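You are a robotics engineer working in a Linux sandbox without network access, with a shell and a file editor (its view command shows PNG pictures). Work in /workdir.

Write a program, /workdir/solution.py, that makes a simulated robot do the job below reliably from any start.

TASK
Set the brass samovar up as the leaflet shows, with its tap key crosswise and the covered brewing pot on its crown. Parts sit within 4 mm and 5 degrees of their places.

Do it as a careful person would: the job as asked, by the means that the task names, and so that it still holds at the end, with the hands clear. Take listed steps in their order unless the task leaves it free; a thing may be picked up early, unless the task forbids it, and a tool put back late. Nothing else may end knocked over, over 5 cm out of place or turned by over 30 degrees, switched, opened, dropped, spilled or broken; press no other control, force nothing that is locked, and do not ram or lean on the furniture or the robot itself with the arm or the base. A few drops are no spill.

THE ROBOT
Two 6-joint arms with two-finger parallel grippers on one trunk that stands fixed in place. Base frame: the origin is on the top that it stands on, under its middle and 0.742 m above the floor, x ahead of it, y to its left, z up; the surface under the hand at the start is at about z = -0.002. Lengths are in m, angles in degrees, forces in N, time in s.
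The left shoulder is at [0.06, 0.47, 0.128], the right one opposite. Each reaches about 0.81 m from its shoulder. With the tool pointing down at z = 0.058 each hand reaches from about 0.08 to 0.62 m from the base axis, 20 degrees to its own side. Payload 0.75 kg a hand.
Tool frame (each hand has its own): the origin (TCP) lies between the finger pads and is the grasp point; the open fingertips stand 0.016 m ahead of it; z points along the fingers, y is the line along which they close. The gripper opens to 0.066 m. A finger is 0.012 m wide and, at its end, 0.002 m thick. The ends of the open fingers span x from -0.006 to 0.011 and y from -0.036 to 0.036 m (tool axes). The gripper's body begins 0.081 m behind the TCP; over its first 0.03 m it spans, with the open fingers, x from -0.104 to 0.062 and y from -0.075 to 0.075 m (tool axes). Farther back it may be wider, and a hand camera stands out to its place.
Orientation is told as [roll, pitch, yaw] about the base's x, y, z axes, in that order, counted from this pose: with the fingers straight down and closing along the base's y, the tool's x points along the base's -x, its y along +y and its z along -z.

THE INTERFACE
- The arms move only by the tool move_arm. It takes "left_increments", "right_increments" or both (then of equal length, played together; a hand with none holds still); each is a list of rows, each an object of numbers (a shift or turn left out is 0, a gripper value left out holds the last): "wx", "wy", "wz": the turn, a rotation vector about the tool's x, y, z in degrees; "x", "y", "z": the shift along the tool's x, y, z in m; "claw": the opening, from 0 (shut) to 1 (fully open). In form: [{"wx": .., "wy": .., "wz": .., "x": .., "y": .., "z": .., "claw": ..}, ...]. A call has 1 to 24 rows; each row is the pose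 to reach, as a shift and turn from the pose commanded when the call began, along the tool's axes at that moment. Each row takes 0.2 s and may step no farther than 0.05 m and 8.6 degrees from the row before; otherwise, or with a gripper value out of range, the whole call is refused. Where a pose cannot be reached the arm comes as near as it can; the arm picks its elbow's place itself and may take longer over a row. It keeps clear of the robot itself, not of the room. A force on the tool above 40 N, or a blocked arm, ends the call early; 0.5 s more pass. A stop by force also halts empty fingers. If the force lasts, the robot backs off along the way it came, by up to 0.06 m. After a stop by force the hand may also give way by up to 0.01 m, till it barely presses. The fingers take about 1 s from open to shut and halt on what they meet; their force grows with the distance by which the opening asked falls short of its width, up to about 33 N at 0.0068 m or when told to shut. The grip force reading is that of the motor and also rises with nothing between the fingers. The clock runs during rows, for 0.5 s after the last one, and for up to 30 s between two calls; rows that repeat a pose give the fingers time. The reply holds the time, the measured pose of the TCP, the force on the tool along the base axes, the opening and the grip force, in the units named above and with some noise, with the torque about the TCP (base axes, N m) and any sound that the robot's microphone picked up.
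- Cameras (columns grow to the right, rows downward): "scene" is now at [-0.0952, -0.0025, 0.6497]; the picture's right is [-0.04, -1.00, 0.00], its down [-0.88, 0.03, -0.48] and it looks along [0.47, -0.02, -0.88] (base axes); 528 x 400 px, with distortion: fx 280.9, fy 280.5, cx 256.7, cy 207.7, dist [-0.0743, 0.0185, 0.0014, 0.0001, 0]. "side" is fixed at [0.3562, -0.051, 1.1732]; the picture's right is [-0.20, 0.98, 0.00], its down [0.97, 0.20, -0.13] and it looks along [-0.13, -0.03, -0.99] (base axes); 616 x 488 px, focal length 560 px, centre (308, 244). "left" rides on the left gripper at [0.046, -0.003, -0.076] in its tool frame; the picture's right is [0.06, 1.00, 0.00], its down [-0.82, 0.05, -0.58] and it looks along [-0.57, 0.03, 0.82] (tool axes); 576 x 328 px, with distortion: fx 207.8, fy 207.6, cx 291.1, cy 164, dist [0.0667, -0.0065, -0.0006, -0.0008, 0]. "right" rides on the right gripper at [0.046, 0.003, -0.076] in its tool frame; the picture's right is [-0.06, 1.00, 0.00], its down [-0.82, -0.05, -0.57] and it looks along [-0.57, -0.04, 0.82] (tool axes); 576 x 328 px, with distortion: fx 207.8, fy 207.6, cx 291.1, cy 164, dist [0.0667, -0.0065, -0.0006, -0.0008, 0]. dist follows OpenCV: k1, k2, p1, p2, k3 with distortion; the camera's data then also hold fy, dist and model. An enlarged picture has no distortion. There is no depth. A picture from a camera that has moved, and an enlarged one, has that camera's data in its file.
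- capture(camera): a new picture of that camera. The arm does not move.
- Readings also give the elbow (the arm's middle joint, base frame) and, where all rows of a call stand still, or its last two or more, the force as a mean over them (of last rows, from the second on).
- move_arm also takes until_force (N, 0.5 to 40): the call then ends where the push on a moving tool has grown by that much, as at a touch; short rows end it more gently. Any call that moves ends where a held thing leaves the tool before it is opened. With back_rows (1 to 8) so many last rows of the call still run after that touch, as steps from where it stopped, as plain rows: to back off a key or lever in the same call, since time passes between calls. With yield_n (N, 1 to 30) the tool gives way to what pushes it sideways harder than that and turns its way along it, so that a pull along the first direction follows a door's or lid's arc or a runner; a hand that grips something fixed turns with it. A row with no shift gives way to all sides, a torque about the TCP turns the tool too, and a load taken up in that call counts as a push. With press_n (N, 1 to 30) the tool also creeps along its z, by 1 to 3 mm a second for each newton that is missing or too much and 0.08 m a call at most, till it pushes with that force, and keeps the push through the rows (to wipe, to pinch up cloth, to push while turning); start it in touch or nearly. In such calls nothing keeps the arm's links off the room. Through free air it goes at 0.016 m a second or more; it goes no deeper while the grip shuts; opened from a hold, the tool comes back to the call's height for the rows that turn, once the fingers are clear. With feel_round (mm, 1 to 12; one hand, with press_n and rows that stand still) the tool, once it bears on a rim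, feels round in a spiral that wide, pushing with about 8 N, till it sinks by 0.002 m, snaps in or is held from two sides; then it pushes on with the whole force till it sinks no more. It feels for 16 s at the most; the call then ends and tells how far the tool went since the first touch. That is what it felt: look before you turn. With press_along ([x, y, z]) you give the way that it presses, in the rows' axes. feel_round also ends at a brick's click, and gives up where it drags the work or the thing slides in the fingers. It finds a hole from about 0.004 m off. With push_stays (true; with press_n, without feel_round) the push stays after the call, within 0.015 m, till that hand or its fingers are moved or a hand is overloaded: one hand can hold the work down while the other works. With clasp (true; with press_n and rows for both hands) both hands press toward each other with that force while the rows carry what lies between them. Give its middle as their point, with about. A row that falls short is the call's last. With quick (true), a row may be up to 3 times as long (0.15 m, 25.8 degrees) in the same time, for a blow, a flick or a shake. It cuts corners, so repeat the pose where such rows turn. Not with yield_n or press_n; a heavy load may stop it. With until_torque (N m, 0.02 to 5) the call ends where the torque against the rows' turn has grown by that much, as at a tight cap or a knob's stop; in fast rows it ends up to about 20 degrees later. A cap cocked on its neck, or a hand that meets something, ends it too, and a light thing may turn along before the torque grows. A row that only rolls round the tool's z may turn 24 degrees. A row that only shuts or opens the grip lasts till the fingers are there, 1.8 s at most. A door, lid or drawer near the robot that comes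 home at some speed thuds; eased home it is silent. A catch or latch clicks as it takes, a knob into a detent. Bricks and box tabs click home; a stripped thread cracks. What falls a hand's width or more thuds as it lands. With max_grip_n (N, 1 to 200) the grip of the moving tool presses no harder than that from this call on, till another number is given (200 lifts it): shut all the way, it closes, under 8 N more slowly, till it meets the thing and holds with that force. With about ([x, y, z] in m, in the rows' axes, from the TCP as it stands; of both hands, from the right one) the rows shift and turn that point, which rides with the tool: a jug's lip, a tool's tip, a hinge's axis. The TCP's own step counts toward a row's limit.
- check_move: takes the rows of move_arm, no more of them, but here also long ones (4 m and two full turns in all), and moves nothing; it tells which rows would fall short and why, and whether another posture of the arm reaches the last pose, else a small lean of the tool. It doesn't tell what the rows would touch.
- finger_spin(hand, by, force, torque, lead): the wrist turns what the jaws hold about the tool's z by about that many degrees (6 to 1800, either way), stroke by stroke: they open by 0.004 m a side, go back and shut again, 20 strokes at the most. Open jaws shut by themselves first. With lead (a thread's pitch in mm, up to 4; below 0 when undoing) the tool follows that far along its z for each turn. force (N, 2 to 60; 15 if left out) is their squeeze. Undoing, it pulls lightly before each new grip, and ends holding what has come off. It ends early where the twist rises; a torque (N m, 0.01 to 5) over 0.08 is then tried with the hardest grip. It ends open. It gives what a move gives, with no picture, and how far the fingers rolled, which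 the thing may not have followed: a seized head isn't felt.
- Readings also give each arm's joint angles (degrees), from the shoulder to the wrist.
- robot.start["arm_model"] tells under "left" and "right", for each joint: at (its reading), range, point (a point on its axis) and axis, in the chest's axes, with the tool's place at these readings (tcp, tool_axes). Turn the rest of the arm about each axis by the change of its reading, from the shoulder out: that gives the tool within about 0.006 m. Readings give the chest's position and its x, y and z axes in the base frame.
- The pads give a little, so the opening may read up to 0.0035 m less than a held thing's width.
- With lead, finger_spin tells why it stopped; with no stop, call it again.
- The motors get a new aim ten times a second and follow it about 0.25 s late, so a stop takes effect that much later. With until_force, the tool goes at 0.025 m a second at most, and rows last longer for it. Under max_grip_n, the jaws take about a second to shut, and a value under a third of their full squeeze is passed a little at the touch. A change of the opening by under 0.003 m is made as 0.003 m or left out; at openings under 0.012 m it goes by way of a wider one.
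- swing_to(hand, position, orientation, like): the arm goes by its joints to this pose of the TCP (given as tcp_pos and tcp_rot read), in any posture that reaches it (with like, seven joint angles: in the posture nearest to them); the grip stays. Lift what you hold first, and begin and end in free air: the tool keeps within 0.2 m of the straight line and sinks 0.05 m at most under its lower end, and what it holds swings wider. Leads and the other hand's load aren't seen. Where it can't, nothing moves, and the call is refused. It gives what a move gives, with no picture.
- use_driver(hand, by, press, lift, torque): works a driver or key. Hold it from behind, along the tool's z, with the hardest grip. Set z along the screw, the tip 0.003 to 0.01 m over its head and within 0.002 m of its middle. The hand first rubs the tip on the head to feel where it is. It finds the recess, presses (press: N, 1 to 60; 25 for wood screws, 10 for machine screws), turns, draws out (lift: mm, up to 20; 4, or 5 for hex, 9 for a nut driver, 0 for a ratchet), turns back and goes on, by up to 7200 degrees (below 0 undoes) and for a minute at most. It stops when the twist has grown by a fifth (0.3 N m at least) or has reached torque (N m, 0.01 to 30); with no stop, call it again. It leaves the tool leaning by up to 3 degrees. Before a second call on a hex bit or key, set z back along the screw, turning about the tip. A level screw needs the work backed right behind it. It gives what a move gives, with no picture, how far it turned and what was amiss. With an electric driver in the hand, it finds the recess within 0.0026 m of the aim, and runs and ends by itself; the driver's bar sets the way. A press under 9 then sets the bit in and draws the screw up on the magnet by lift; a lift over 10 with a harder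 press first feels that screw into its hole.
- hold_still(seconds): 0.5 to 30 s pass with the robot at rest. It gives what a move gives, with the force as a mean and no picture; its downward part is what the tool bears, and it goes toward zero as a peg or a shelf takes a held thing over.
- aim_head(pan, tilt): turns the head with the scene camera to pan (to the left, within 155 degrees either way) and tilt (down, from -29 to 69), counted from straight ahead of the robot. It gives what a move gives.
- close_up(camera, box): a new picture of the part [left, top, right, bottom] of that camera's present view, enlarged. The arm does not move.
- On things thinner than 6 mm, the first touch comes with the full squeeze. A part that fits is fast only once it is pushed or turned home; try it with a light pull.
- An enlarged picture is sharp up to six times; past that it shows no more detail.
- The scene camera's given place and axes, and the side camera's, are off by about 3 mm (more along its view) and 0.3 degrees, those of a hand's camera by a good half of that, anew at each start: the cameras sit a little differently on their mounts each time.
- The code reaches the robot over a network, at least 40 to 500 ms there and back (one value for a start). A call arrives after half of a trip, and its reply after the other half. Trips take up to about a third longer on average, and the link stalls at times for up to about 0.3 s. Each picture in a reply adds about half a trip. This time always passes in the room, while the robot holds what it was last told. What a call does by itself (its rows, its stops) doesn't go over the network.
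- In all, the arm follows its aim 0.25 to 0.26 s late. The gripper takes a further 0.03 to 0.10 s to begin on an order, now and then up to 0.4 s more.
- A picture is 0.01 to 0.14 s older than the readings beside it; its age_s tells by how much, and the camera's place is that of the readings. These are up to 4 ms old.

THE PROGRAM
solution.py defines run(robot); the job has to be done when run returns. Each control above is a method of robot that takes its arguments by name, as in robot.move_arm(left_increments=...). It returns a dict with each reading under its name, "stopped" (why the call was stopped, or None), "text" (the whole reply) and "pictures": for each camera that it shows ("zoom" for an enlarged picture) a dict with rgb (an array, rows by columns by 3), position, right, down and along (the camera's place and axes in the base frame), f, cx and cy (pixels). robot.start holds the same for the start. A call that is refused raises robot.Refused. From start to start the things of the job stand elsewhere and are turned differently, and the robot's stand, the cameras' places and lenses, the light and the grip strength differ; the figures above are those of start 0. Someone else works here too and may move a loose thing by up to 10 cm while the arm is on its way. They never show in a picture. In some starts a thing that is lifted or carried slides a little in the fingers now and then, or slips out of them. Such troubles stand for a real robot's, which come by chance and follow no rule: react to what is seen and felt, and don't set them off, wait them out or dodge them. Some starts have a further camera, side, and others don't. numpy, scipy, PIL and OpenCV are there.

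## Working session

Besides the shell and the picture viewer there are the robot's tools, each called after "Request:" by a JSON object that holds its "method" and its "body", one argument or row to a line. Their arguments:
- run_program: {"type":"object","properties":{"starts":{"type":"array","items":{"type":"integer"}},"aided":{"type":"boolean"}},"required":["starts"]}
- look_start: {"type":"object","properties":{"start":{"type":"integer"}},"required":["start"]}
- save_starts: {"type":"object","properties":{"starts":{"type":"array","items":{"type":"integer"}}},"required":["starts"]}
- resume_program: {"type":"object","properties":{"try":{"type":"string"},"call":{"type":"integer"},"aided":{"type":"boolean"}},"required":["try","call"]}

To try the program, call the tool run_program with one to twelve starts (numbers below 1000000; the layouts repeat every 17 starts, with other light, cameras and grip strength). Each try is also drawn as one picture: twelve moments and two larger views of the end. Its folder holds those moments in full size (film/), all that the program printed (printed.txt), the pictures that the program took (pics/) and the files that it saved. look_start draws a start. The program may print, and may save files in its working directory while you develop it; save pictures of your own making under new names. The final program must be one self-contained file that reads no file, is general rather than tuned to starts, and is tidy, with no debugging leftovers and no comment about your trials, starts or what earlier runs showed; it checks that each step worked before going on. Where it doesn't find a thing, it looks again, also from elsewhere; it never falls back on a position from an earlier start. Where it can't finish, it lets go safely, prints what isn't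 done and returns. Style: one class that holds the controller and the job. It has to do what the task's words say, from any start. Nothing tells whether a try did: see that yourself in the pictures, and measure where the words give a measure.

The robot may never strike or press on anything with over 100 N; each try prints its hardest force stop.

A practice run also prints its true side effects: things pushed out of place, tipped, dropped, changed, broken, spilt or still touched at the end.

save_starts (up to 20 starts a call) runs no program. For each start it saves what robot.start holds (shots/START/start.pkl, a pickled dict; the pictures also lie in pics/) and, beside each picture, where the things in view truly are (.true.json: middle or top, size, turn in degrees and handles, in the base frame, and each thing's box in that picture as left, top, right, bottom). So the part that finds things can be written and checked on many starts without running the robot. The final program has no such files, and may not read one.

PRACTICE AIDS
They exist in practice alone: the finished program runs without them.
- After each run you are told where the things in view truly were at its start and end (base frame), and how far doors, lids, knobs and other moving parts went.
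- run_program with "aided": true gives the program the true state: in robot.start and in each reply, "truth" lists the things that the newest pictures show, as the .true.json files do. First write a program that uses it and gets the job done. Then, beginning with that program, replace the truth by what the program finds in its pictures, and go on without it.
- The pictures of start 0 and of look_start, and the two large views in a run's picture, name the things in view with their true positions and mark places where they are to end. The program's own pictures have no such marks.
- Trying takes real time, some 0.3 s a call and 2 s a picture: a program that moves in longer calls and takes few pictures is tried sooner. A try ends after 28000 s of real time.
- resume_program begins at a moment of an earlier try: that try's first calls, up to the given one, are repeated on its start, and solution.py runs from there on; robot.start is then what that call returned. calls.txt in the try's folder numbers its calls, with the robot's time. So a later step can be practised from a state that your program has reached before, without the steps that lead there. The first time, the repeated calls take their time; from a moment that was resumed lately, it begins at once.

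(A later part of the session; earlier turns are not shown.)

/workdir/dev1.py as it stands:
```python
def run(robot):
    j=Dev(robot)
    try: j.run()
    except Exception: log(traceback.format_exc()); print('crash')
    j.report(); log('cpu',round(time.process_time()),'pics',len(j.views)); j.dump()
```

Request:
{"method": "run_program", "body": {
  "starts": [234,235,236,237,238,244]
}}

```text
start 234: the program ran to its end; ended at 683 s after 341 calls; force stops 0; side effects: none; picture: runs/033_start234/film.png
truly, at the start (base frame, m): brass charcoal samovar middle [0.315, 0.036, 0.104], turned -85.0 degrees; brass tap key middle [0.266, 0.204, 0.025], turned -122.0 degrees; samovar ring lid middle [0.401, 0.381, 0.023], turned 50.0 degrees; samovar crown middle [0.082, -0.177, 0.017], turned -36.0 degrees; small brewing pot middle [0.434, -0.374, 0.033], turned 122.0 degrees; brewing pot cover middle [0.297, -0.121, 0.012], turned 158.0 degrees; teapot board middle [0.367, -0.275, 0.002], turned -81.0 degrees; samovar lid board middle [0.329, 0.352, 0.013], turned -78.0 degrees; samovar leaflet middle [0.624, -0.214, 0.13], turned -88.0 degrees
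truly, at the end (base frame, m): brass charcoal samovar middle [0.315, 0.036, 0.104], turned -85.0 degrees; brass tap key middle [0.235, 0.029, 0.089], turned -85.0 degrees; samovar ring lid middle [0.337, 0.037, 0.178], turned 95.0 degrees; samovar crown middle [0.336, 0.038, 0.213], turned 164.0 degrees; small brewing pot middle [0.335, 0.037, 0.257], turned -85.0 degrees; brewing pot cover middle [0.336, 0.037, 0.296], turned -122.0 degrees; samovar lid board middle [0.328, 0.352, 0.013], turned -78.0 degrees; teapot board middle [0.367, -0.275, 0.002], turned -81.0 degrees
The samovar is set up.

start 235: the program ran to its end; ended at 781 s after 475 calls; force stops 0; side effects: none; picture: runs/033_start235/film.png
truly, at the start (base frame, m): brass charcoal samovar middle [0.331, 0.032, 0.108], turned -99.0 degrees; brass tap key middle [0.214, 0.33, 0.026], turned 66.0 degrees; samovar ring lid middle [0.471, 0.29, 0.025], turned 179.0 degrees; samovar crown middle [0.309, -0.42, 0.027], turned 38.0 degrees; small brewing pot middle [0.396, -0.256, 0.039], turned 176.0 degrees; brewing pot cover middle [0.318, -0.142, 0.012], turned 96.0 degrees; samovar lid board middle [0.401, 0.3, 0.014], turned -101.0 degrees; teapot board middle [0.341, -0.325, 0.002], turned -79.0 degrees; samovar leaflet middle [0.59, -0.332, 0.131], turned -92.0 degrees
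truly, at the end (base frame, m): brass charcoal samovar middle [0.331, 0.032, 0.108], turned -99.0 degrees; brass tap key middle [0.249, 0.046, 0.092], turned -99.0 degrees; samovar ring lid middle [0.35, 0.028, 0.184], turned 81.0 degrees; samovar crown middle [0.352, 0.03, 0.22], turned 169.0 degrees; small brewing pot middle [0.352, 0.028, 0.266], turned -99.0 degrees; brewing pot cover middle [0.352, 0.027, 0.305], turned 68.0 degrees; teapot board middle [0.341, -0.325, 0.002], turned -79.0 degrees; samovar lid board middle [0.401, 0.3, 0.014], turned -101.0 degrees; samovar leaflet middle [0.59, -0.332, 0.131], turned -92.0 degrees
Setback: the right arm was stopped (stopped in row 6 (right hand): the held thing left the tool; the commanded pose is now the measured one).
Setback: the cover is no longer where it was.
The samovar is set up.

start 236: the program ran to its end; ended at 819 s after 354 calls; force stops 0; side effects: none; picture: runs/033_start236/film.png
truly, at the start (base frame, m): brass charcoal samovar middle [0.282, 0.123, 0.103], turned -104.0 degrees; brass tap key middle [0.353, 0.483, 0.03], turned -36.0 degrees; samovar ring lid middle [0.356, 0.34, 0.02], turned -12.0 degrees; samovar crown middle [0.191, -0.172, 0.022], turned -62.0 degrees; small brewing pot middle [0.384, -0.205, 0.034], turned -174.0 degrees; brewing pot cover middle [0.374, -0.078, 0.017], turned 116.0 degrees; samovar lid board middle [0.319, 0.422, 0.01], turned -103.0 degrees; teapot board middle [0.314, -0.17, -0.002], turned -72.0 degrees; samovar leaflet middle [0.571, -0.177, 0.127], turned -89.0 degrees
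truly, at the end (base frame, m): brass charcoal samovar middle [0.282, 0.123, 0.103], turned -104.0 degrees; brass tap key middle [0.201, 0.142, 0.087], turned 76.0 degrees; samovar ring lid middle [0.301, 0.119, 0.178], turned 76.0 degrees; samovar crown middle [0.303, 0.118, 0.214], turned -90.0 degrees; small brewing pot middle [0.303, 0.117, 0.259], turned -104.0 degrees; brewing pot cover middle [0.302, 0.117, 0.299], turned 24.0 degrees; samovar lid board middle [0.319, 0.422, 0.01], turned -103.0 degrees; teapot board middle [0.314, -0.17, -0.002], turned -72.0 degrees
The samovar is set up.

start 237: the program ran to its end; ended at 650 s after 346 calls; force stops 0; side effects: none; picture: runs/033_start237/film.png
truly, at the start (base frame, m): brass charcoal samovar middle [0.334, 0.009, 0.099], turned -114.0 degrees; brass tap key middle [0.25, 0.251, 0.021], turned -109.0 degrees; samovar ring lid middle [0.472, 0.23, 0.019], turned -107.0 degrees; samovar crown middle [0.193, -0.162, 0.022], turned 3.0 degrees; small brewing pot middle [0.329, -0.263, 0.033], turned 163.0 degrees; brewing pot cover middle [0.163, 0.016, 0.008], turned 70.0 degrees; samovar lid board middle [0.422, 0.284, 0.009], turned -92.0 degrees; teapot board middle [0.257, -0.269, -0.002], turned -108.0 degrees; samovar leaflet middle [0.542, -0.276, 0.126], turned -95.0 degrees
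truly, at the end (base frame, m): brass charcoal samovar middle [0.334, 0.009, 0.099], turned -114.0 degrees; brass tap key middle [0.26, 0.042, 0.084], turned 66.0 degrees; samovar ring lid middle [0.354, 0.0, 0.173], turned -114.0 degrees; samovar crown middle [0.353, 0.0, 0.208], turned 26.0 degrees; small brewing pot middle [0.353, 0.0, 0.252], turned -114.0 degrees; brewing pot cover middle [0.353, 0.001, 0.29], turned 47.0 degrees; teapot board middle [0.257, -0.269, -0.002], turned -108.0 degrees; samovar lid board middle [0.422, 0.284, 0.009], turned -92.0 degrees; samovar leaflet middle [0.542, -0.276, 0.126], turned -95.0 degrees
The samovar is set up.

start 238: the program ran to its end; ended at 560 s after 335 calls; force stops 0; side effects: none; picture: runs/033_start238/film.png
truly, at the start (base frame, m): brass charcoal samovar middle [0.213, 0.026, 0.117], turned -92.0 degrees; brass tap key middle [0.203, 0.272, 0.038], turned -163.0 degrees; samovar ring lid middle [0.369, 0.289, 0.027], turned 109.0 degrees; samovar crown middle [0.068, -0.247, 0.024], turned 35.0 degrees; small brewing pot middle [0.246, -0.332, 0.041], turned 136.0 degrees; brewing pot cover middle [0.337, -0.159, 0.014], turned 65.0 degrees; samovar lid board middle [0.292, 0.306, 0.015], turned -120.0 degrees; teapot board middle [0.217, -0.281, 0.002], turned -114.0 degrees; samovar leaflet middle [0.479, -0.339, 0.13], turned -97.0 degrees
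truly, at the end (base frame, m): brass charcoal samovar middle [0.213, 0.026, 0.117], turned -92.0 degrees; brass tap key middle [0.122, 0.028, 0.1], turned -92.0 degrees; samovar ring lid middle [0.236, 0.024, 0.2], turned 89.0 degrees; samovar crown middle [0.236, 0.026, 0.24], turned -65.0 degrees; small brewing pot middle [0.235, 0.024, 0.289], turned -93.0 degrees; brewing pot cover middle [0.236, 0.024, 0.333], turned 19.0 degrees; samovar leaflet middle [0.479, -0.339, 0.13], turned -97.0 degrees; samovar lid board middle [0.292, 0.306, 0.015], turned -120.0 degrees; teapot board middle [0.217, -0.281, 0.002], turned -114.0 degrees
The samovar is set up.

start 244: the program ran to its end; ended at 827 s after 475 calls; force stops 0; side effects: none; picture: runs/033_start244/film.png
truly, at the start (base frame, m): brass charcoal samovar middle [0.281, -0.009, 0.108], turned -78.0 degrees; brass tap key middle [0.359, 0.139, 0.004], turned 32.0 degrees; samovar ring lid middle [0.381, 0.293, 0.023], turned -71.0 degrees; samovar crown middle [0.145, -0.2, 0.022], turned 113.0 degrees; small brewing pot middle [0.296, -0.257, 0.038], turned -3.0 degrees; brewing pot cover middle [0.231, -0.382, 0.02], turned -63.0 degrees; teapot board middle [0.26, -0.288, 0.001], turned -77.0 degrees; samovar lid board middle [0.267, 0.248, 0.013], turned -77.0 degrees; samovar leaflet middle [0.553, -0.356, 0.129], turned -86.0 degrees
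truly, at the end (base frame, m): brass charcoal samovar middle [0.281, -0.009, 0.108], turned -78.0 degrees; brass tap key middle [0.197, -0.027, 0.092], turned 102.0 degrees; samovar ring lid middle [0.302, -0.005, 0.186], turned -78.0 degrees; samovar crown middle [0.301, -0.005, 0.223], turned -145.0 degrees; small brewing pot middle [0.301, -0.006, 0.27], turned -78.0 degrees; brewing pot cover middle [0.302, -0.006, 0.31], turned 82.0 degrees; teapot board middle [0.26, -0.288, 0.001], turned -77.0 degrees; samovar lid board middle [0.267, 0.248, 0.013], turned -77.0 degrees; samovar leaflet middle [0.553, -0.356, 0.129], turned -86.0 degrees
Setback: the crown is no longer where it was.
The samovar is set up.
```

```bash
cd /workdir && awk 'length>120 {print FILENAME": "FNR": "$0}' src/*.py; cat mk.sh; wc -l src/*.py
```

```text
src/h_work.py: 312:         """Does the job. After four setbacks in a row or a search in vain it looks for everything anew, at most twice."""
cd /workdir
if [ "$1" = final ]; then cat src/*.py | python -c "
import re,sys
s=sys.stdin.read().replace('    def note(self, *arguments):\n        pass\n\n','')
sys.stdout.write(re.sub(r'(?m)^ *self\.note\(.*\n','',s))" > solution.py; else cat src/[a-h]_*.py dev_base.py dev1.py $@ > solution.py; fi
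python -c "import ast;ast.parse(open('solution.py').read())"
  230 src/a_geom.py
   80 src/b_shapes.py
  235 src/c_vision.py
   98 src/d_arm.py
  142 src/e_task.py
  455 src/f_job.py
  122 src/g_find.py
  333 src/h_work.py
    4 src/z_run.py
 1699 total
```

```bash
cd /workdir && python - <<'E'
p='src/h_work.py'
s=open(p).read()
s=s.replace('"""Does the job. After four setbacks in a row or a search in vain it looks for everything anew, at most twice."""','"""Does the job. After four setbacks in a row or a vain search it looks for everything anew, twice at most."""')
open(p,'w').write(s)
E
awk 'length>120 {print FILENAME": "FNR": "$0}' src/*.py; sh mk.sh final; wc -l solution.py; sed -n 1,420p solution.py
```

```text
1680 solution.py
"""Sets up a brass samovar in the leaflet's order: tap key, ring lid, crown, brewing pot, cover.

Outline models of the things are fitted to the pictures. One Kalman filter joins these fits into the things' poses,
their common size, and the errors of the cameras and the arms. Each part is grasped in a way that also suits its seat,
watched in the fingers, lowered till it bears, and looked at again before the next one is taken.
"""
from copy import deepcopy
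from functools import lru_cache
from itertools import product
from types import SimpleNamespace

import cv2
import numpy as np
from scipy.spatial import ConvexHull, KDTree
from scipy.spatial.transform import Rotation

MM = 1e-3
DEG = np.pi / 180
X, Y, Z = np.eye(3)


# ---------------------------------------------------------------- poses

def unit(v):
    v = np.asarray(v, float)
    return v / (np.linalg.norm(v, axis=-1, keepdims=True) + 1e-12)


def turn(vector):
    return cv2.Rodrigues(np.asarray(vector, float).reshape(3))[0]


def turn_of(R):
    return Rotation.from_matrix(R[:3, :3]).as_rotvec()


def pose(R=None, t=(0, 0, 0)):
    T = np.eye(4)
    if R is not None:
        T[:3, :3] = R
    T[:3, 3] = t
    return T


def inverse(T):
    return pose(T[:3, :3].T, -T[:3, :3].T @ T[:3, 3])


def carry(T, points):
    return np.asarray(points, float) @ T[:3, :3].T + T[:3, 3]


def nudged(T, step):
    """T shifted by step[:3] and turned about its own origin by step[3:6], along the outer axes."""
    return pose(turn(step[3:6]) @ T[:3, :3], T[:3, 3] + step[:3])


def gap(A, B):
    """The step that takes B to A."""
    return np.r_[A[:3, 3] - B[:3, 3], turn_of(A[:3, :3] @ B[:3, :3].T)]


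def swing(a, b):
    """The least turn that takes direction a to direction b."""
    a, b = unit(a), unit(b)
    axis = np.cross(a, b)
    if np.linalg.norm(axis) < 1e-9:
        axis = np.cross(a, X if abs(a[0]) < 0.9 else Y)
    return turn(unit(axis) * angle(a, b))


def angle(a, b):
    return float(np.arccos(np.clip(unit(a) @ unit(b), -1, 1)))


def heading(v):
    return float(np.arctan2(v[1], v[0]))


def wrap(a, period=2 * np.pi):
    return (a + period / 2) % period - period / 2


# ---------------------------------------------------------------- shapes

BRASS, WHITE, BLUE, BLACK, OTHER = range(5)


def lathe(profile, rings, colour, at=(0, 0, 0), axis=Z, step=2.0):
    """A turned piece. profile is [(r, z)] in mm, running up its outside; rings are the corners that show as lines."""
    F, at = swing(Z, axis), np.asarray(at, float)
    colours = colour if isinstance(colour, list) else [colour] * (len(profile) - 1)
    piece = SimpleNamespace(cones=[], blocks=[], edges=[], skin=[])
    for (r0, z0), (r1, z1), c in zip(profile, profile[1:], colours):
        z1 = z1 if abs(z1 - z0) > 0.02 else z0 + 0.02
        piece.cones.append(np.r_[at, F.ravel(), r0, z0, r1, z1, step])
        n = int(np.pi * (r0 + r1) * np.hypot(r1 - r0, z1 - z0) / (2.5 * step) ** 2) + 1
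        k = np.arange(n)
        u, a = 0.15 + 0.7 * (k + 0.5) / n, k * 2.39996
        out = np.c_[np.cos(a), np.sin(a), 0 * a]
        points = out * (r0 + u * (r1 - r0))[:, None] + np.outer(z0 + u * (z1 - z0), Z)
        normals = unit(out * (z1 - z0) - Z * (r1 - r0))
        piece.skin.append(np.c_[points @ F.T + at, normals @ F.T, np.full(n, c)])
    for ring in rings:
        r, z = profile[ring] if isinstance(ring, int) else ring
        a = np.linspace(0, 2 * np.pi, max(12, 4 * round(np.pi * round(r) / step / 2)), endpoint=False)
        points = np.c_[r * np.cos(a), r * np.sin(a), z + 0 * a]
        piece.edges.append(np.c_[points @ F.T + at, np.c_[-np.sin(a), np.cos(a), 0 * a] @ F.T])
    return piece


def rod(a, b, r, colour, rings=(), r_end=None, step=2.0):
    a, b = np.asarray(a, float), np.asarray(b, float)
    h = np.linalg.norm(b - a)
    return lathe([(0, 0), (r, 0), (r_end or r, h), (0, h)], rings, colour, a, b - a, step)


def wire(*corners, step=2.0):
    """Lines from corner to corner."""
    piece = SimpleNamespace(cones=[], blocks=[], edges=[], skin=[])
    for a, b in zip(np.array(corners[:-1], float), np.array(corners[1:], float)):
        count = max(2, round(np.linalg.norm(b - a) / step))
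        points = a + np.outer((np.arange(count) + 0.5) / count, b - a)
        piece.edges.append(np.c_[points, np.tile(unit(b - a), (count, 1))])
    return piece


def block(points, colour=BLACK, step=25.0):
    """The convex hull of the points."""
    points = np.asarray(points, float)
    hull = ConvexHull(points)
    skin = [np.c_[points, np.zeros((len(points), 3)), np.full(len(points), OTHER)]]
    for (a, b, c), plane in zip(points[hull.simplices], hull.equations):
        k = np.arange(round(np.linalg.norm(np.cross(b - a, c - a)) / 2 / step ** 2))
        u, v = np.sqrt((k + 0.5) / max(len(k), 1)), (k * 0.618 + 0.3) % 1
        skin.append(np.c_[a + np.outer(u, b - a) + np.outer(u * v, c - b), np.tile([*plane[:3], colour], (len(k), 1))])
    return SimpleNamespace(cones=[], blocks=[np.unique(hull.equations.round(4), axis=0)], edges=[], skin=skin)


def box(xs, ys, zs):
    return block(list(product(xs, ys, zs)))


def plate(corners, half, colour, holes=(), step=2.0):
    """A convex plate. corners lie in its middle plane, and half leads from there to one face."""
    corners, half = np.asarray(corners, float), np.asarray(half, float)
    piece = block([*(corners + half), *(corners - half)], colour, 2.5 * step)
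    for face in (half, -half):
        piece.edges += wire(*(corners + face), corners[0] + face, step=step).edges
        for centre, r in holes:
            piece.edges += lathe([(r, 0)], [0], colour, centre + face, half, step).edges
    for corner in corners:
        piece.edges += wire(corner - half, corner + half, step=step).edges
    return piece


def shape(*pieces):
    """Joins pieces. Lengths stay in mm at the nominal size."""
    def joined(field, width):
        rows = [np.atleast_2d(row) for piece in pieces for row in getattr(piece, field)]
        return np.vstack(rows) if rows else np.zeros((0, width))

    cones, skin = joined("cones", 17), joined("skin", 7)
    r0, z0, r1, z1, step = cones[:, 12:].T
    counts = np.where(abs(z1 - z0) > 0.5, np.maximum(1, np.round(np.hypot(r1 - r0, z1 - z0) / step)), 0).astype(int)
    hull = np.vstack([joined("edges", 6)[:, :3], skin[:, :3]])
    middle = (hull.min(0) + hull.max(0)) / 2
    return SimpleNamespace(
        at=cones[:, :3], axes=cones[:, 3:12].reshape(-1, 3, 3), r0=r0, z0=z0, dr=r1 - r0, dz=z1 - z0,
        flank=np.repeat(np.arange(len(cones)), counts),
        flank_u=np.concatenate([(np.arange(n) + 0.5) / max(n, 1) for n in counts] + [[]]),
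        blocks=[b for piece in pieces for b in piece.blocks], edges=joined("edges", 6), skin=skin, hull=hull,
        middle=middle, radius=np.linalg.norm(hull - middle, axis=1).max())


def hidden(form, points, eye, margin=0.8):
    """Which points the shape hides from the eye; all in the shape's own frame."""
    rays = eye - points
    length = np.linalg.norm(rays, axis=1)
    rays = rays / length[:, None]
    out = np.zeros(len(points), bool)
    if not (np.linalg.norm(np.cross(form.middle - eye, rays), axis=1) < form.radius).any():
        return out
    if len(form.at):
        axes = form.axes.transpose(1, 2, 0).reshape(3, -1)
        o = (points @ axes).reshape(len(points), 3, -1) - np.einsum("ni,nij->jn", form.at, form.axes)
        d = (rays @ axes).reshape(len(points), 3, -1)
        slope = form.dr / form.dz
        r, rd = form.r0 + slope * (o[:, 2] - form.z0), slope * d[:, 2]
        a = d[:, 0] ** 2 + d[:, 1] ** 2 - rd ** 2 + 1e-12
        b = o[:, 0] * d[:, 0] + o[:, 1] * d[:, 1] - r * rd
        square = b * b - a * (o[:, 0] ** 2 + o[:, 1] ** 2 - r * r)
        root = np.sqrt(np.maximum(square, 0))
        for t in ((-b - root) / a, (-b + root) / a):
            u = (o[:, 2] + t * d[:, 2] - form.z0) / form.dz
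            out |= ((square > 0) & (t > margin) & (t < length[:, None]) & (u >= 0) & (u <= 1)).any(1)
    for planes in form.blocks:
        if (planes[:, :3] @ eye + planes[:, 3]).max() > 2:
            speed = rays @ planes[:, :3].T + 1e-12
            t = -(points @ planes[:, :3].T + planes[:, 3]) / speed
            enter = np.maximum(np.where(speed < 0, t, -np.inf).max(1), margin / 4)
            out |= enter < np.minimum(np.where(speed > 0, t, np.inf).min(1), length)
    return out


def outline(form, eye):
    """Points and directions of the shape's lines as seen from the eye, and where to test whether they show."""
    i, u = form.flank, form.flank_u
    e = np.einsum("ni,nij->nj", eye - form.at[i], form.axes[i])
    cos = (form.r0[i] + form.dr[i] / form.dz[i] * (e[:, 2] - form.z0[i])) / (np.hypot(e[:, 0], e[:, 1]) + 1e-9)
    keep = np.tile((abs(cos) < 0.97) & (form.dz[i] > 0), 2)
    half = np.arccos(np.clip(cos, -1, 1))
    a = (np.tile(np.arctan2(e[:, 1], e[:, 0]), 2) + np.r_[half, -half])[keep]
    i, u = np.tile(i, 2)[keep], np.tile(u, 2)[keep]
    out = form.axes[i, :, 0] * np.cos(a)[:, None] + form.axes[i, :, 1] * np.sin(a)[:, None]
    up, dr, dz = form.axes[i, :, 2], form.dr[i, None], form.dz[i, None]
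    points = form.at[i] + out * (form.r0[i, None] + u[:, None] * dr) + up * (form.z0[i, None] + u[:, None] * dz)
    return (np.vstack([form.edges[:, :3], points]), np.vstack([form.edges[:, 3:], unit(out * dr + up * dz)]),
            np.vstack([form.edges[:, :3], points + 0.1 * unit(out * dz - up * dr)]))


def distance(form, T, points, far=0.1):
    """How near the blocks of a full-size shape come to the points, up to far."""
    local = (points - T[:3, 3]) @ T[:3, :3] / MM
    local = local[((local - form.middle) ** 2).sum(1) < (form.radius + far / MM) ** 2].T
    return min((planes[:, :3] @ local + planes[:, 3:]).max(0).min(initial=far / MM) for planes in form.blocks) * MM


def corners_of(form, T, size=1.0):
    return carry(T, form.hull * size * MM)


def make_shapes():
    """The things at their nominal size. The samovar's tap points along -y, and the pot's spout along x."""
    both = (1, -1)
    body = [
        lathe([(0, 13), (43, 13), (31, 21), (31, 43), (59, 63), (73, 99.6), (75, 129.6), (67, 166.5), (66, 167),
               (66, 180), (62.8, 180), (62.8, 166), (70, 128), (52, 67), (0, 67)], [5, 6, 7, 9, 10], BRASS, step=4),
        lathe([(21.3, 67), (21.3, 223), (19.8, 226.2), (18.5, 226.2), (18.5, 67)], [2, 3], OTHER, step=2.5),
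        lathe([(0, 46), (4, 46), (5, 58), (10.4, 66), (10.4, 90), (6.8, 90), (6.8, 67), (0, 67)], [4, 5], BRASS,
              at=(0, -108, 0), step=1.5),
        rod((0, -60, 78), (0, -95, 78), 5.8, BRASS, step=3),
        plate([(-51.3, -51.3, 10.5), (51.3, -51.3, 10.5), (51.3, 51.3, 10.5), (-51.3, 51.3, 10.5)], (0, 0, 2.5), BRASS,
              step=6),
        *[rod((100 * s, -28.8, 152), (100 * s, 28.8, 152), 6.6, BLACK, (1, 2), step=2.5) for s in both],
        *[rod((66 * s, 25 * t, 142), (88 * s, 25 * t, 142), 2.8, BRASS, step=6) for s in both for t in both]]
    key = [
        lathe([(0, 0), (4, 0), (5.4, 3), (5.4, 22), (8.95, 22), (8.95, 25), (5, 28), (0, 28)], [1, 4, 5], BRASS,
              step=1.2),
        plate([(-5.2, 0, 28), (5.2, 0, 28), (15, 0, 36), (15, 0, 48), (0, 0, 58), (-15, 0, 48), (-15, 0, 36)],
              (0, -2.5, 0), BRASS, [((7, 0, 41), 3.9), ((-7, 0, 41), 3.9), ((0, 0, 50), 2.9)], step=1.5)]
    lid = [
        lathe([(57, 7), (57, 0), (60, 0), (60, 7), (67.9, 7), (67.9, 10), (26.45, 20), (26.45, 35), (22.45, 35),
               (22.45, 17), (57, 7)], [2, 4, 5, 6, 7, 8, 9], BRASS, step=3),
        *[lathe([(5, 13), (7.75, 21), (7.75, 32.5), (4.5, 37), (0, 37)], [0, 3], BLACK, at=(50 * s, 0, 0))
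          for s in both]]
    crown = [lathe([(22.4, 0), (25.8, 0), (25.8, 22), (29, 29), (29, 42), (26, 42), (26, 29), (22.4, 22), (22.4, 0)],
                   [0, 1, 3, 4, 5, 6, 7], BRASS)]
    spout = [((40, 0, 23.6), 7.2), ((55.5, 0, 31.6), 5.7), ((59.8, 0, 50), 4.7), ((70, 0, 60), 3.9)]
    handle = [(-38, 0, 47.6), (-56.6, 0, 51.4), (-65.1, 0, 46.7), (-66.6, 0, 34.5), (-58.7, 0, 24.5), (-40, 0, 21.2)]
    pot = [
        lathe([(0, 0), (22.2, 0), (24, 2.7), (24, 6.8), (31, 6.8), (36, 12.5), (41.5, 27.5), (40, 41.8), (24.5, 55),
               (24.5, 61), (24.5, 64.8), (24.5, 66), (20.8, 66), (20.8, 55), (37, 40), (30, 12), (0, 8)],
              [1, 2, *range(4, 14)], [WHITE] * 6 + [BLUE, WHITE, WHITE, BLUE, WHITE, WHITE] + [OTHER] * 4, step=2.5),
        *[rod(a, b, r, WHITE, (2,) if b == spout[-1][0] else (), r_end)
          for (a, r), (b, r_end) in zip(spout, spout[1:])],
        *[rod(a, b, 3.9, WHITE) for a, b in zip(handle, handle[1:])]]
    cover = [lathe([(0, 0), (17.5, 0), (20, 3.4), (20, 7), (25.45, 7), (25.45, 10), (6, 15), (7.3, 18.5), (7.3, 27),
                    (4, 30), (0, 30)], [1, 4, 5, 6, 8, 9], [WHITE] * 6 + [BLUE] * 4, step=1.5)]
    up, out = np.array([0, 0.502, 0.865]), np.array([0, -0.865, 0.502])
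    prints = [(-151, 194, 26, BRASS), (50, 60, 24, BRASS), (150.5, 72.5, 32, BRASS), (151, 201, 15, BRASS),
              (120, 283, 12, WHITE), (185, 200, 12, WHITE), (-185, 85, 12, WHITE), (-20, 70, 12, WHITE)]
    leaflet = [
        plate([u * X + v * up + 6 * Z for u, v in ((-210, 0), (210, 0), (210, 301), (-210, 301))],
              0.5 * out, OTHER, step=6),
        *[lathe([(r, 0.6), (0, 0.7)], [0] * (r > 30), colour, u * X + v * up + 6 * Z, out, 3)
          for u, v, r, colour in prints]]
    peg = [lathe([(0, 0), (13.6, 0), (13.6, 24), (6, 24), (6, 4), (0, 4)], [1, 2, 3], [BRASS] * 3 + [OTHER] * 2,
                 step=1.5)]
    fingers = [line for s in both for line in (
        wire((8, 33.2 * s, 15.7), (-1.3, 32.9 * s, 14.7), (-24, 39.3 * s, -43.4), step=1.5),
        wire((8.3, 34.6 * s, 15.1), (18.5, 49.9 * s, -28.5), step=1.5))]
    upper_arm = [box((-20, 20), (-20, 20), (120, 270)), box((-22, 80), (-42, 42), (265, 325))]
    forearm = [box((-18, 18), (-18, 18), (0, 160)), box((-24, 24), (-32, 32), (150, 305))]
    stand = [rod((0, 0, 0), (0, 0, 105), 52, BLACK, step=6), rod((0, 0, 105), (-190, 0, 560), 19, BLACK, step=6),
             box((-190, -80), (-65, 65), (600, 710))]
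    for y in (470, -470):
        stand += [rod((60, y, 0), (60, y, 150), 68, BLACK, step=6), box((-140, 160), (y - 100, y + 100), (0, 12)),
                  box((-130, 0), (y - 50, y + 50), (12, 65))]
    return {name: shape(*pieces) for name, pieces in dict(
        samovar=body, key=key, lid=lid, crown=crown, pot=pot, cover=cover, leaflet=leaflet, peg=peg, fingers=fingers,
        upper_arm=upper_arm, forearm=forearm, stand=stand).items()}


@lru_cache(None)
def hand_shape(opening):
    """The hand in its tool frame, open by so many mm."""
    finger = np.array([(8, 0, 15.7), (-1.3, 0, 14.7), (8, 2.5, 15.7), (-1.3, 2.5, 14.7),
                       (22, 6.1, -40), (22, 23, -40), (-27.5, 7.5, -53), (-27.5, 25, -53),
                       (-20, 8.7, -64), (-20, 25, -64), (22, 8.7, -64), (22, 25, -64)])
    pieces = [box((-37, 29), (-75, 75), (-106, -76)), box((38, 60), (-12, 12), (-95, -72)),
              box((-117, -40), (-22, 22), (-139, -92)), box((-40, 35), (-35, 35), (-230, -100))]
    for s in (1, -1):
        span = s * (opening / 2 + np.array([6, 27]))
        pieces += [block((finger + (0, opening / 2, 0)) * (1, s, 1)), box((18, 30), span, (-64, -40)),
                   box((-20, 18), span - s * np.array([10, 0]), (-80, -64))]
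    return shape(*pieces)


SHAPES = make_shapes()


# ---------------------------------------------------------------- pictures

def lens(picture):
    """The camera that took the picture, as an ideal pinhole; T is its pose."""
    u, _, vt = np.linalg.svd(np.c_[picture["right"], picture["down"], picture["along"]])
    dist = picture.get("dist")
    return SimpleNamespace(
        T=pose(u @ vt, picture["position"]), f=np.array([picture["f"], picture.get("fy") or picture["f"]]),
        c=np.array([picture["cx"], picture["cy"]]) - 0.5, size=np.array(picture["rgb"].shape[1::-1]),
        dist=np.zeros(5) if dist is None else np.asarray(dist, float), screens=[], cast=0.0, mask=None)


def make_view(picture):
    view = lens(picture)
    K = np.array([[view.f[0], 0, view.c[0]], [0, view.f[1], view.c[1]], [0, 0, 1]])
    maps = cv2.initUndistortRectifyMap(K, view.dist, None, K, tuple(view.size), cv2.CV_32FC1)
    view.rgb = cv2.remap(np.ascontiguousarray(picture["rgb"]), *maps, cv2.INTER_CUBIC, borderMode=cv2.BORDER_REPLICATE)
    view.log, view.maps = np.log(cv2.GaussianBlur(view.rgb.astype(np.float32), (0, 0), 0.8) + 20), {}
    return view


def project(view, points):
    p = carry(inverse(view.T), points)
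    return p[..., :2] / np.maximum(p[..., 2:], 1e-4) * view.f + view.c


def inside(view, pixels, margin=2):
    return ((pixels >= margin) & (pixels <= view.size - 1 - margin)).all(-1)


def box_around(view, points):
    """The box of the camera's raw picture that holds the points, no smaller than it can enlarge sharply."""
    p = (project(view, points) - view.c) / view.f
    square = np.minimum((p * p).sum(1, keepdims=True), 2.5)
    pixels = np.clip(p * (1 + view.dist[0] * square + view.dist[1] * square ** 2) * view.f + view.c, 0, view.size)
    half = view.size * np.clip((np.ptp(pixels, axis=0) / view.size).max() * 1.1, 1 / 6, 1) / 2
    middle = np.clip((pixels.min(0) + pixels.max(0)) / 2, half, view.size - half)
    return [int(round(v)) for v in (*(middle - half), *(middle + half))]


def unscreened(view, points, screens):
    """The indices of the points that are in the view and behind none of the screens, each a (shape, pose, size)."""
    keep = np.flatnonzero(inside(view, project(view, points)))
    for form, T, size in screens:
        local = carry(inverse(T), np.vstack([points[keep], view.T[:3, 3]])) / (size * MM)
        keep = keep[~hidden(form, local[:-1], local[-1])]
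    return keep


def showing(view, form, T, size, probes, most):
    """The indices of those probes on the shape that can be seen, taken from no more than most of them."""
    some = np.unique(np.linspace(0, len(probes) - 1, min(most, len(probes))).astype(int))
    screens = [(form, T, size)] + [screen for screen in view.screens if screen[0] is not form]
    return some[unscreened(view, carry(T, probes[some] * size * MM), screens)]


def shown_lines(view, form, T, size, most=1200):
    """The shape's lines that show in the view: their points in space, pixels and unit normals in the picture."""
    points, tangents, probes = outline(form, carry(inverse(T), view.T[:3, 3]) / (size * MM))
    keep = showing(view, form, T, size, probes, most)
    world, tangents = carry(T, points[keep] * size * MM), tangents[keep] @ T[:3, :3].T
    keep = abs((tangents * unit(world - view.T[:3, 3])).sum(1)) < 0.94
    world, tangents = world[keep], tangents[keep]
    pixels = project(view, world)
    along = unit(project(view, world + 1e-4 * tangents) - pixels)
    return world, pixels, np.c_[-along[:, 1], along[:, 0]]


def shown_skin(view, form, T, size, most=300):
    """The pixels of the shape's surface in the view, and the colour that each should have."""
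    skin = form.skin[form.skin[:, 6] != OTHER]
    facing = unit(carry(inverse(T), view.T[:3, 3]) / (size * MM) - skin[:, :3])
    skin = skin[(facing * skin[:, 3:6]).sum(1) > 0.3]
    skin = skin[showing(view, form, T, size, skin[:, :3] + 0.3 * skin[:, 3:6], most)]
    return project(view, carry(T, skin[:, :3] * size * MM)), skin[:, 6].astype(int)


def find_edges(view, pixels, normals, reach):
    """For each line point, the signed distance to the likeliest edge of its direction, and that edge's clearness."""
    n = int(np.ceil(reach)) + 2
    steps = np.arange(-n, n + 1, dtype=np.float32)
    along = np.c_[normals[:, 1], -normals[:, 0]]
    strips = []
    for side in (-2, -1, 0, 1, 2):
        at = np.float32((pixels + side * along)[:, None] + steps[:, None] * normals[:, None])
        strips.append(cv2.remap(view.log, at, None, cv2.INTER_LINEAR, borderMode=cv2.BORDER_REPLICATE))
    strip = sum(strips) / 5
    across = np.linalg.norm(strip[:, 2:] - strip[:, :-2], axis=2) / 2
    lengthwise = np.linalg.norm(strips[4] + strips[3] - strips[1] - strips[0], axis=2)[:, 1:-1] / 6
    before, here, after = across[:, :-2], across[:, 1:-1], across[:, 2:]
    peak = (here >= before) & (here > after) & (lengthwise[:, 1:-1] < 0.45 * here)
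    offset = steps[2:-2] + 0.5 * (before - after) / np.minimum(before + after - 2 * here, -1e-9) * peak
    clear = peak * here ** 2 / (here ** 2 + 0.03 ** 2)
    best = (clear * np.exp(-2 * (offset / reach) ** 2)).argmax(1)
    rows = np.arange(len(pixels))
    return offset[rows, best], clear[rows, best]


def fit(view, form, T, size, covariance):
    """Fits the shape's lines to the view's edges; covariance is that of the shift, turn and size to begin with.

    The result holds the pose and size, what the picture alone tells of them (information, and its pull away
    from them), and match: the share of the lines that lie on an edge.
    """
    found = SimpleNamespace(T=T, size=size, match=0.0, lines=0)
    stiffness, step = np.linalg.inv(covariance), np.zeros(7)
    for r in (10, 8, 8, 6, 6, 4, 4, 3, 3, 2, 2, 2, 2):
        found.T, found.size = nudged(found.T, step), found.size + step[6]
```

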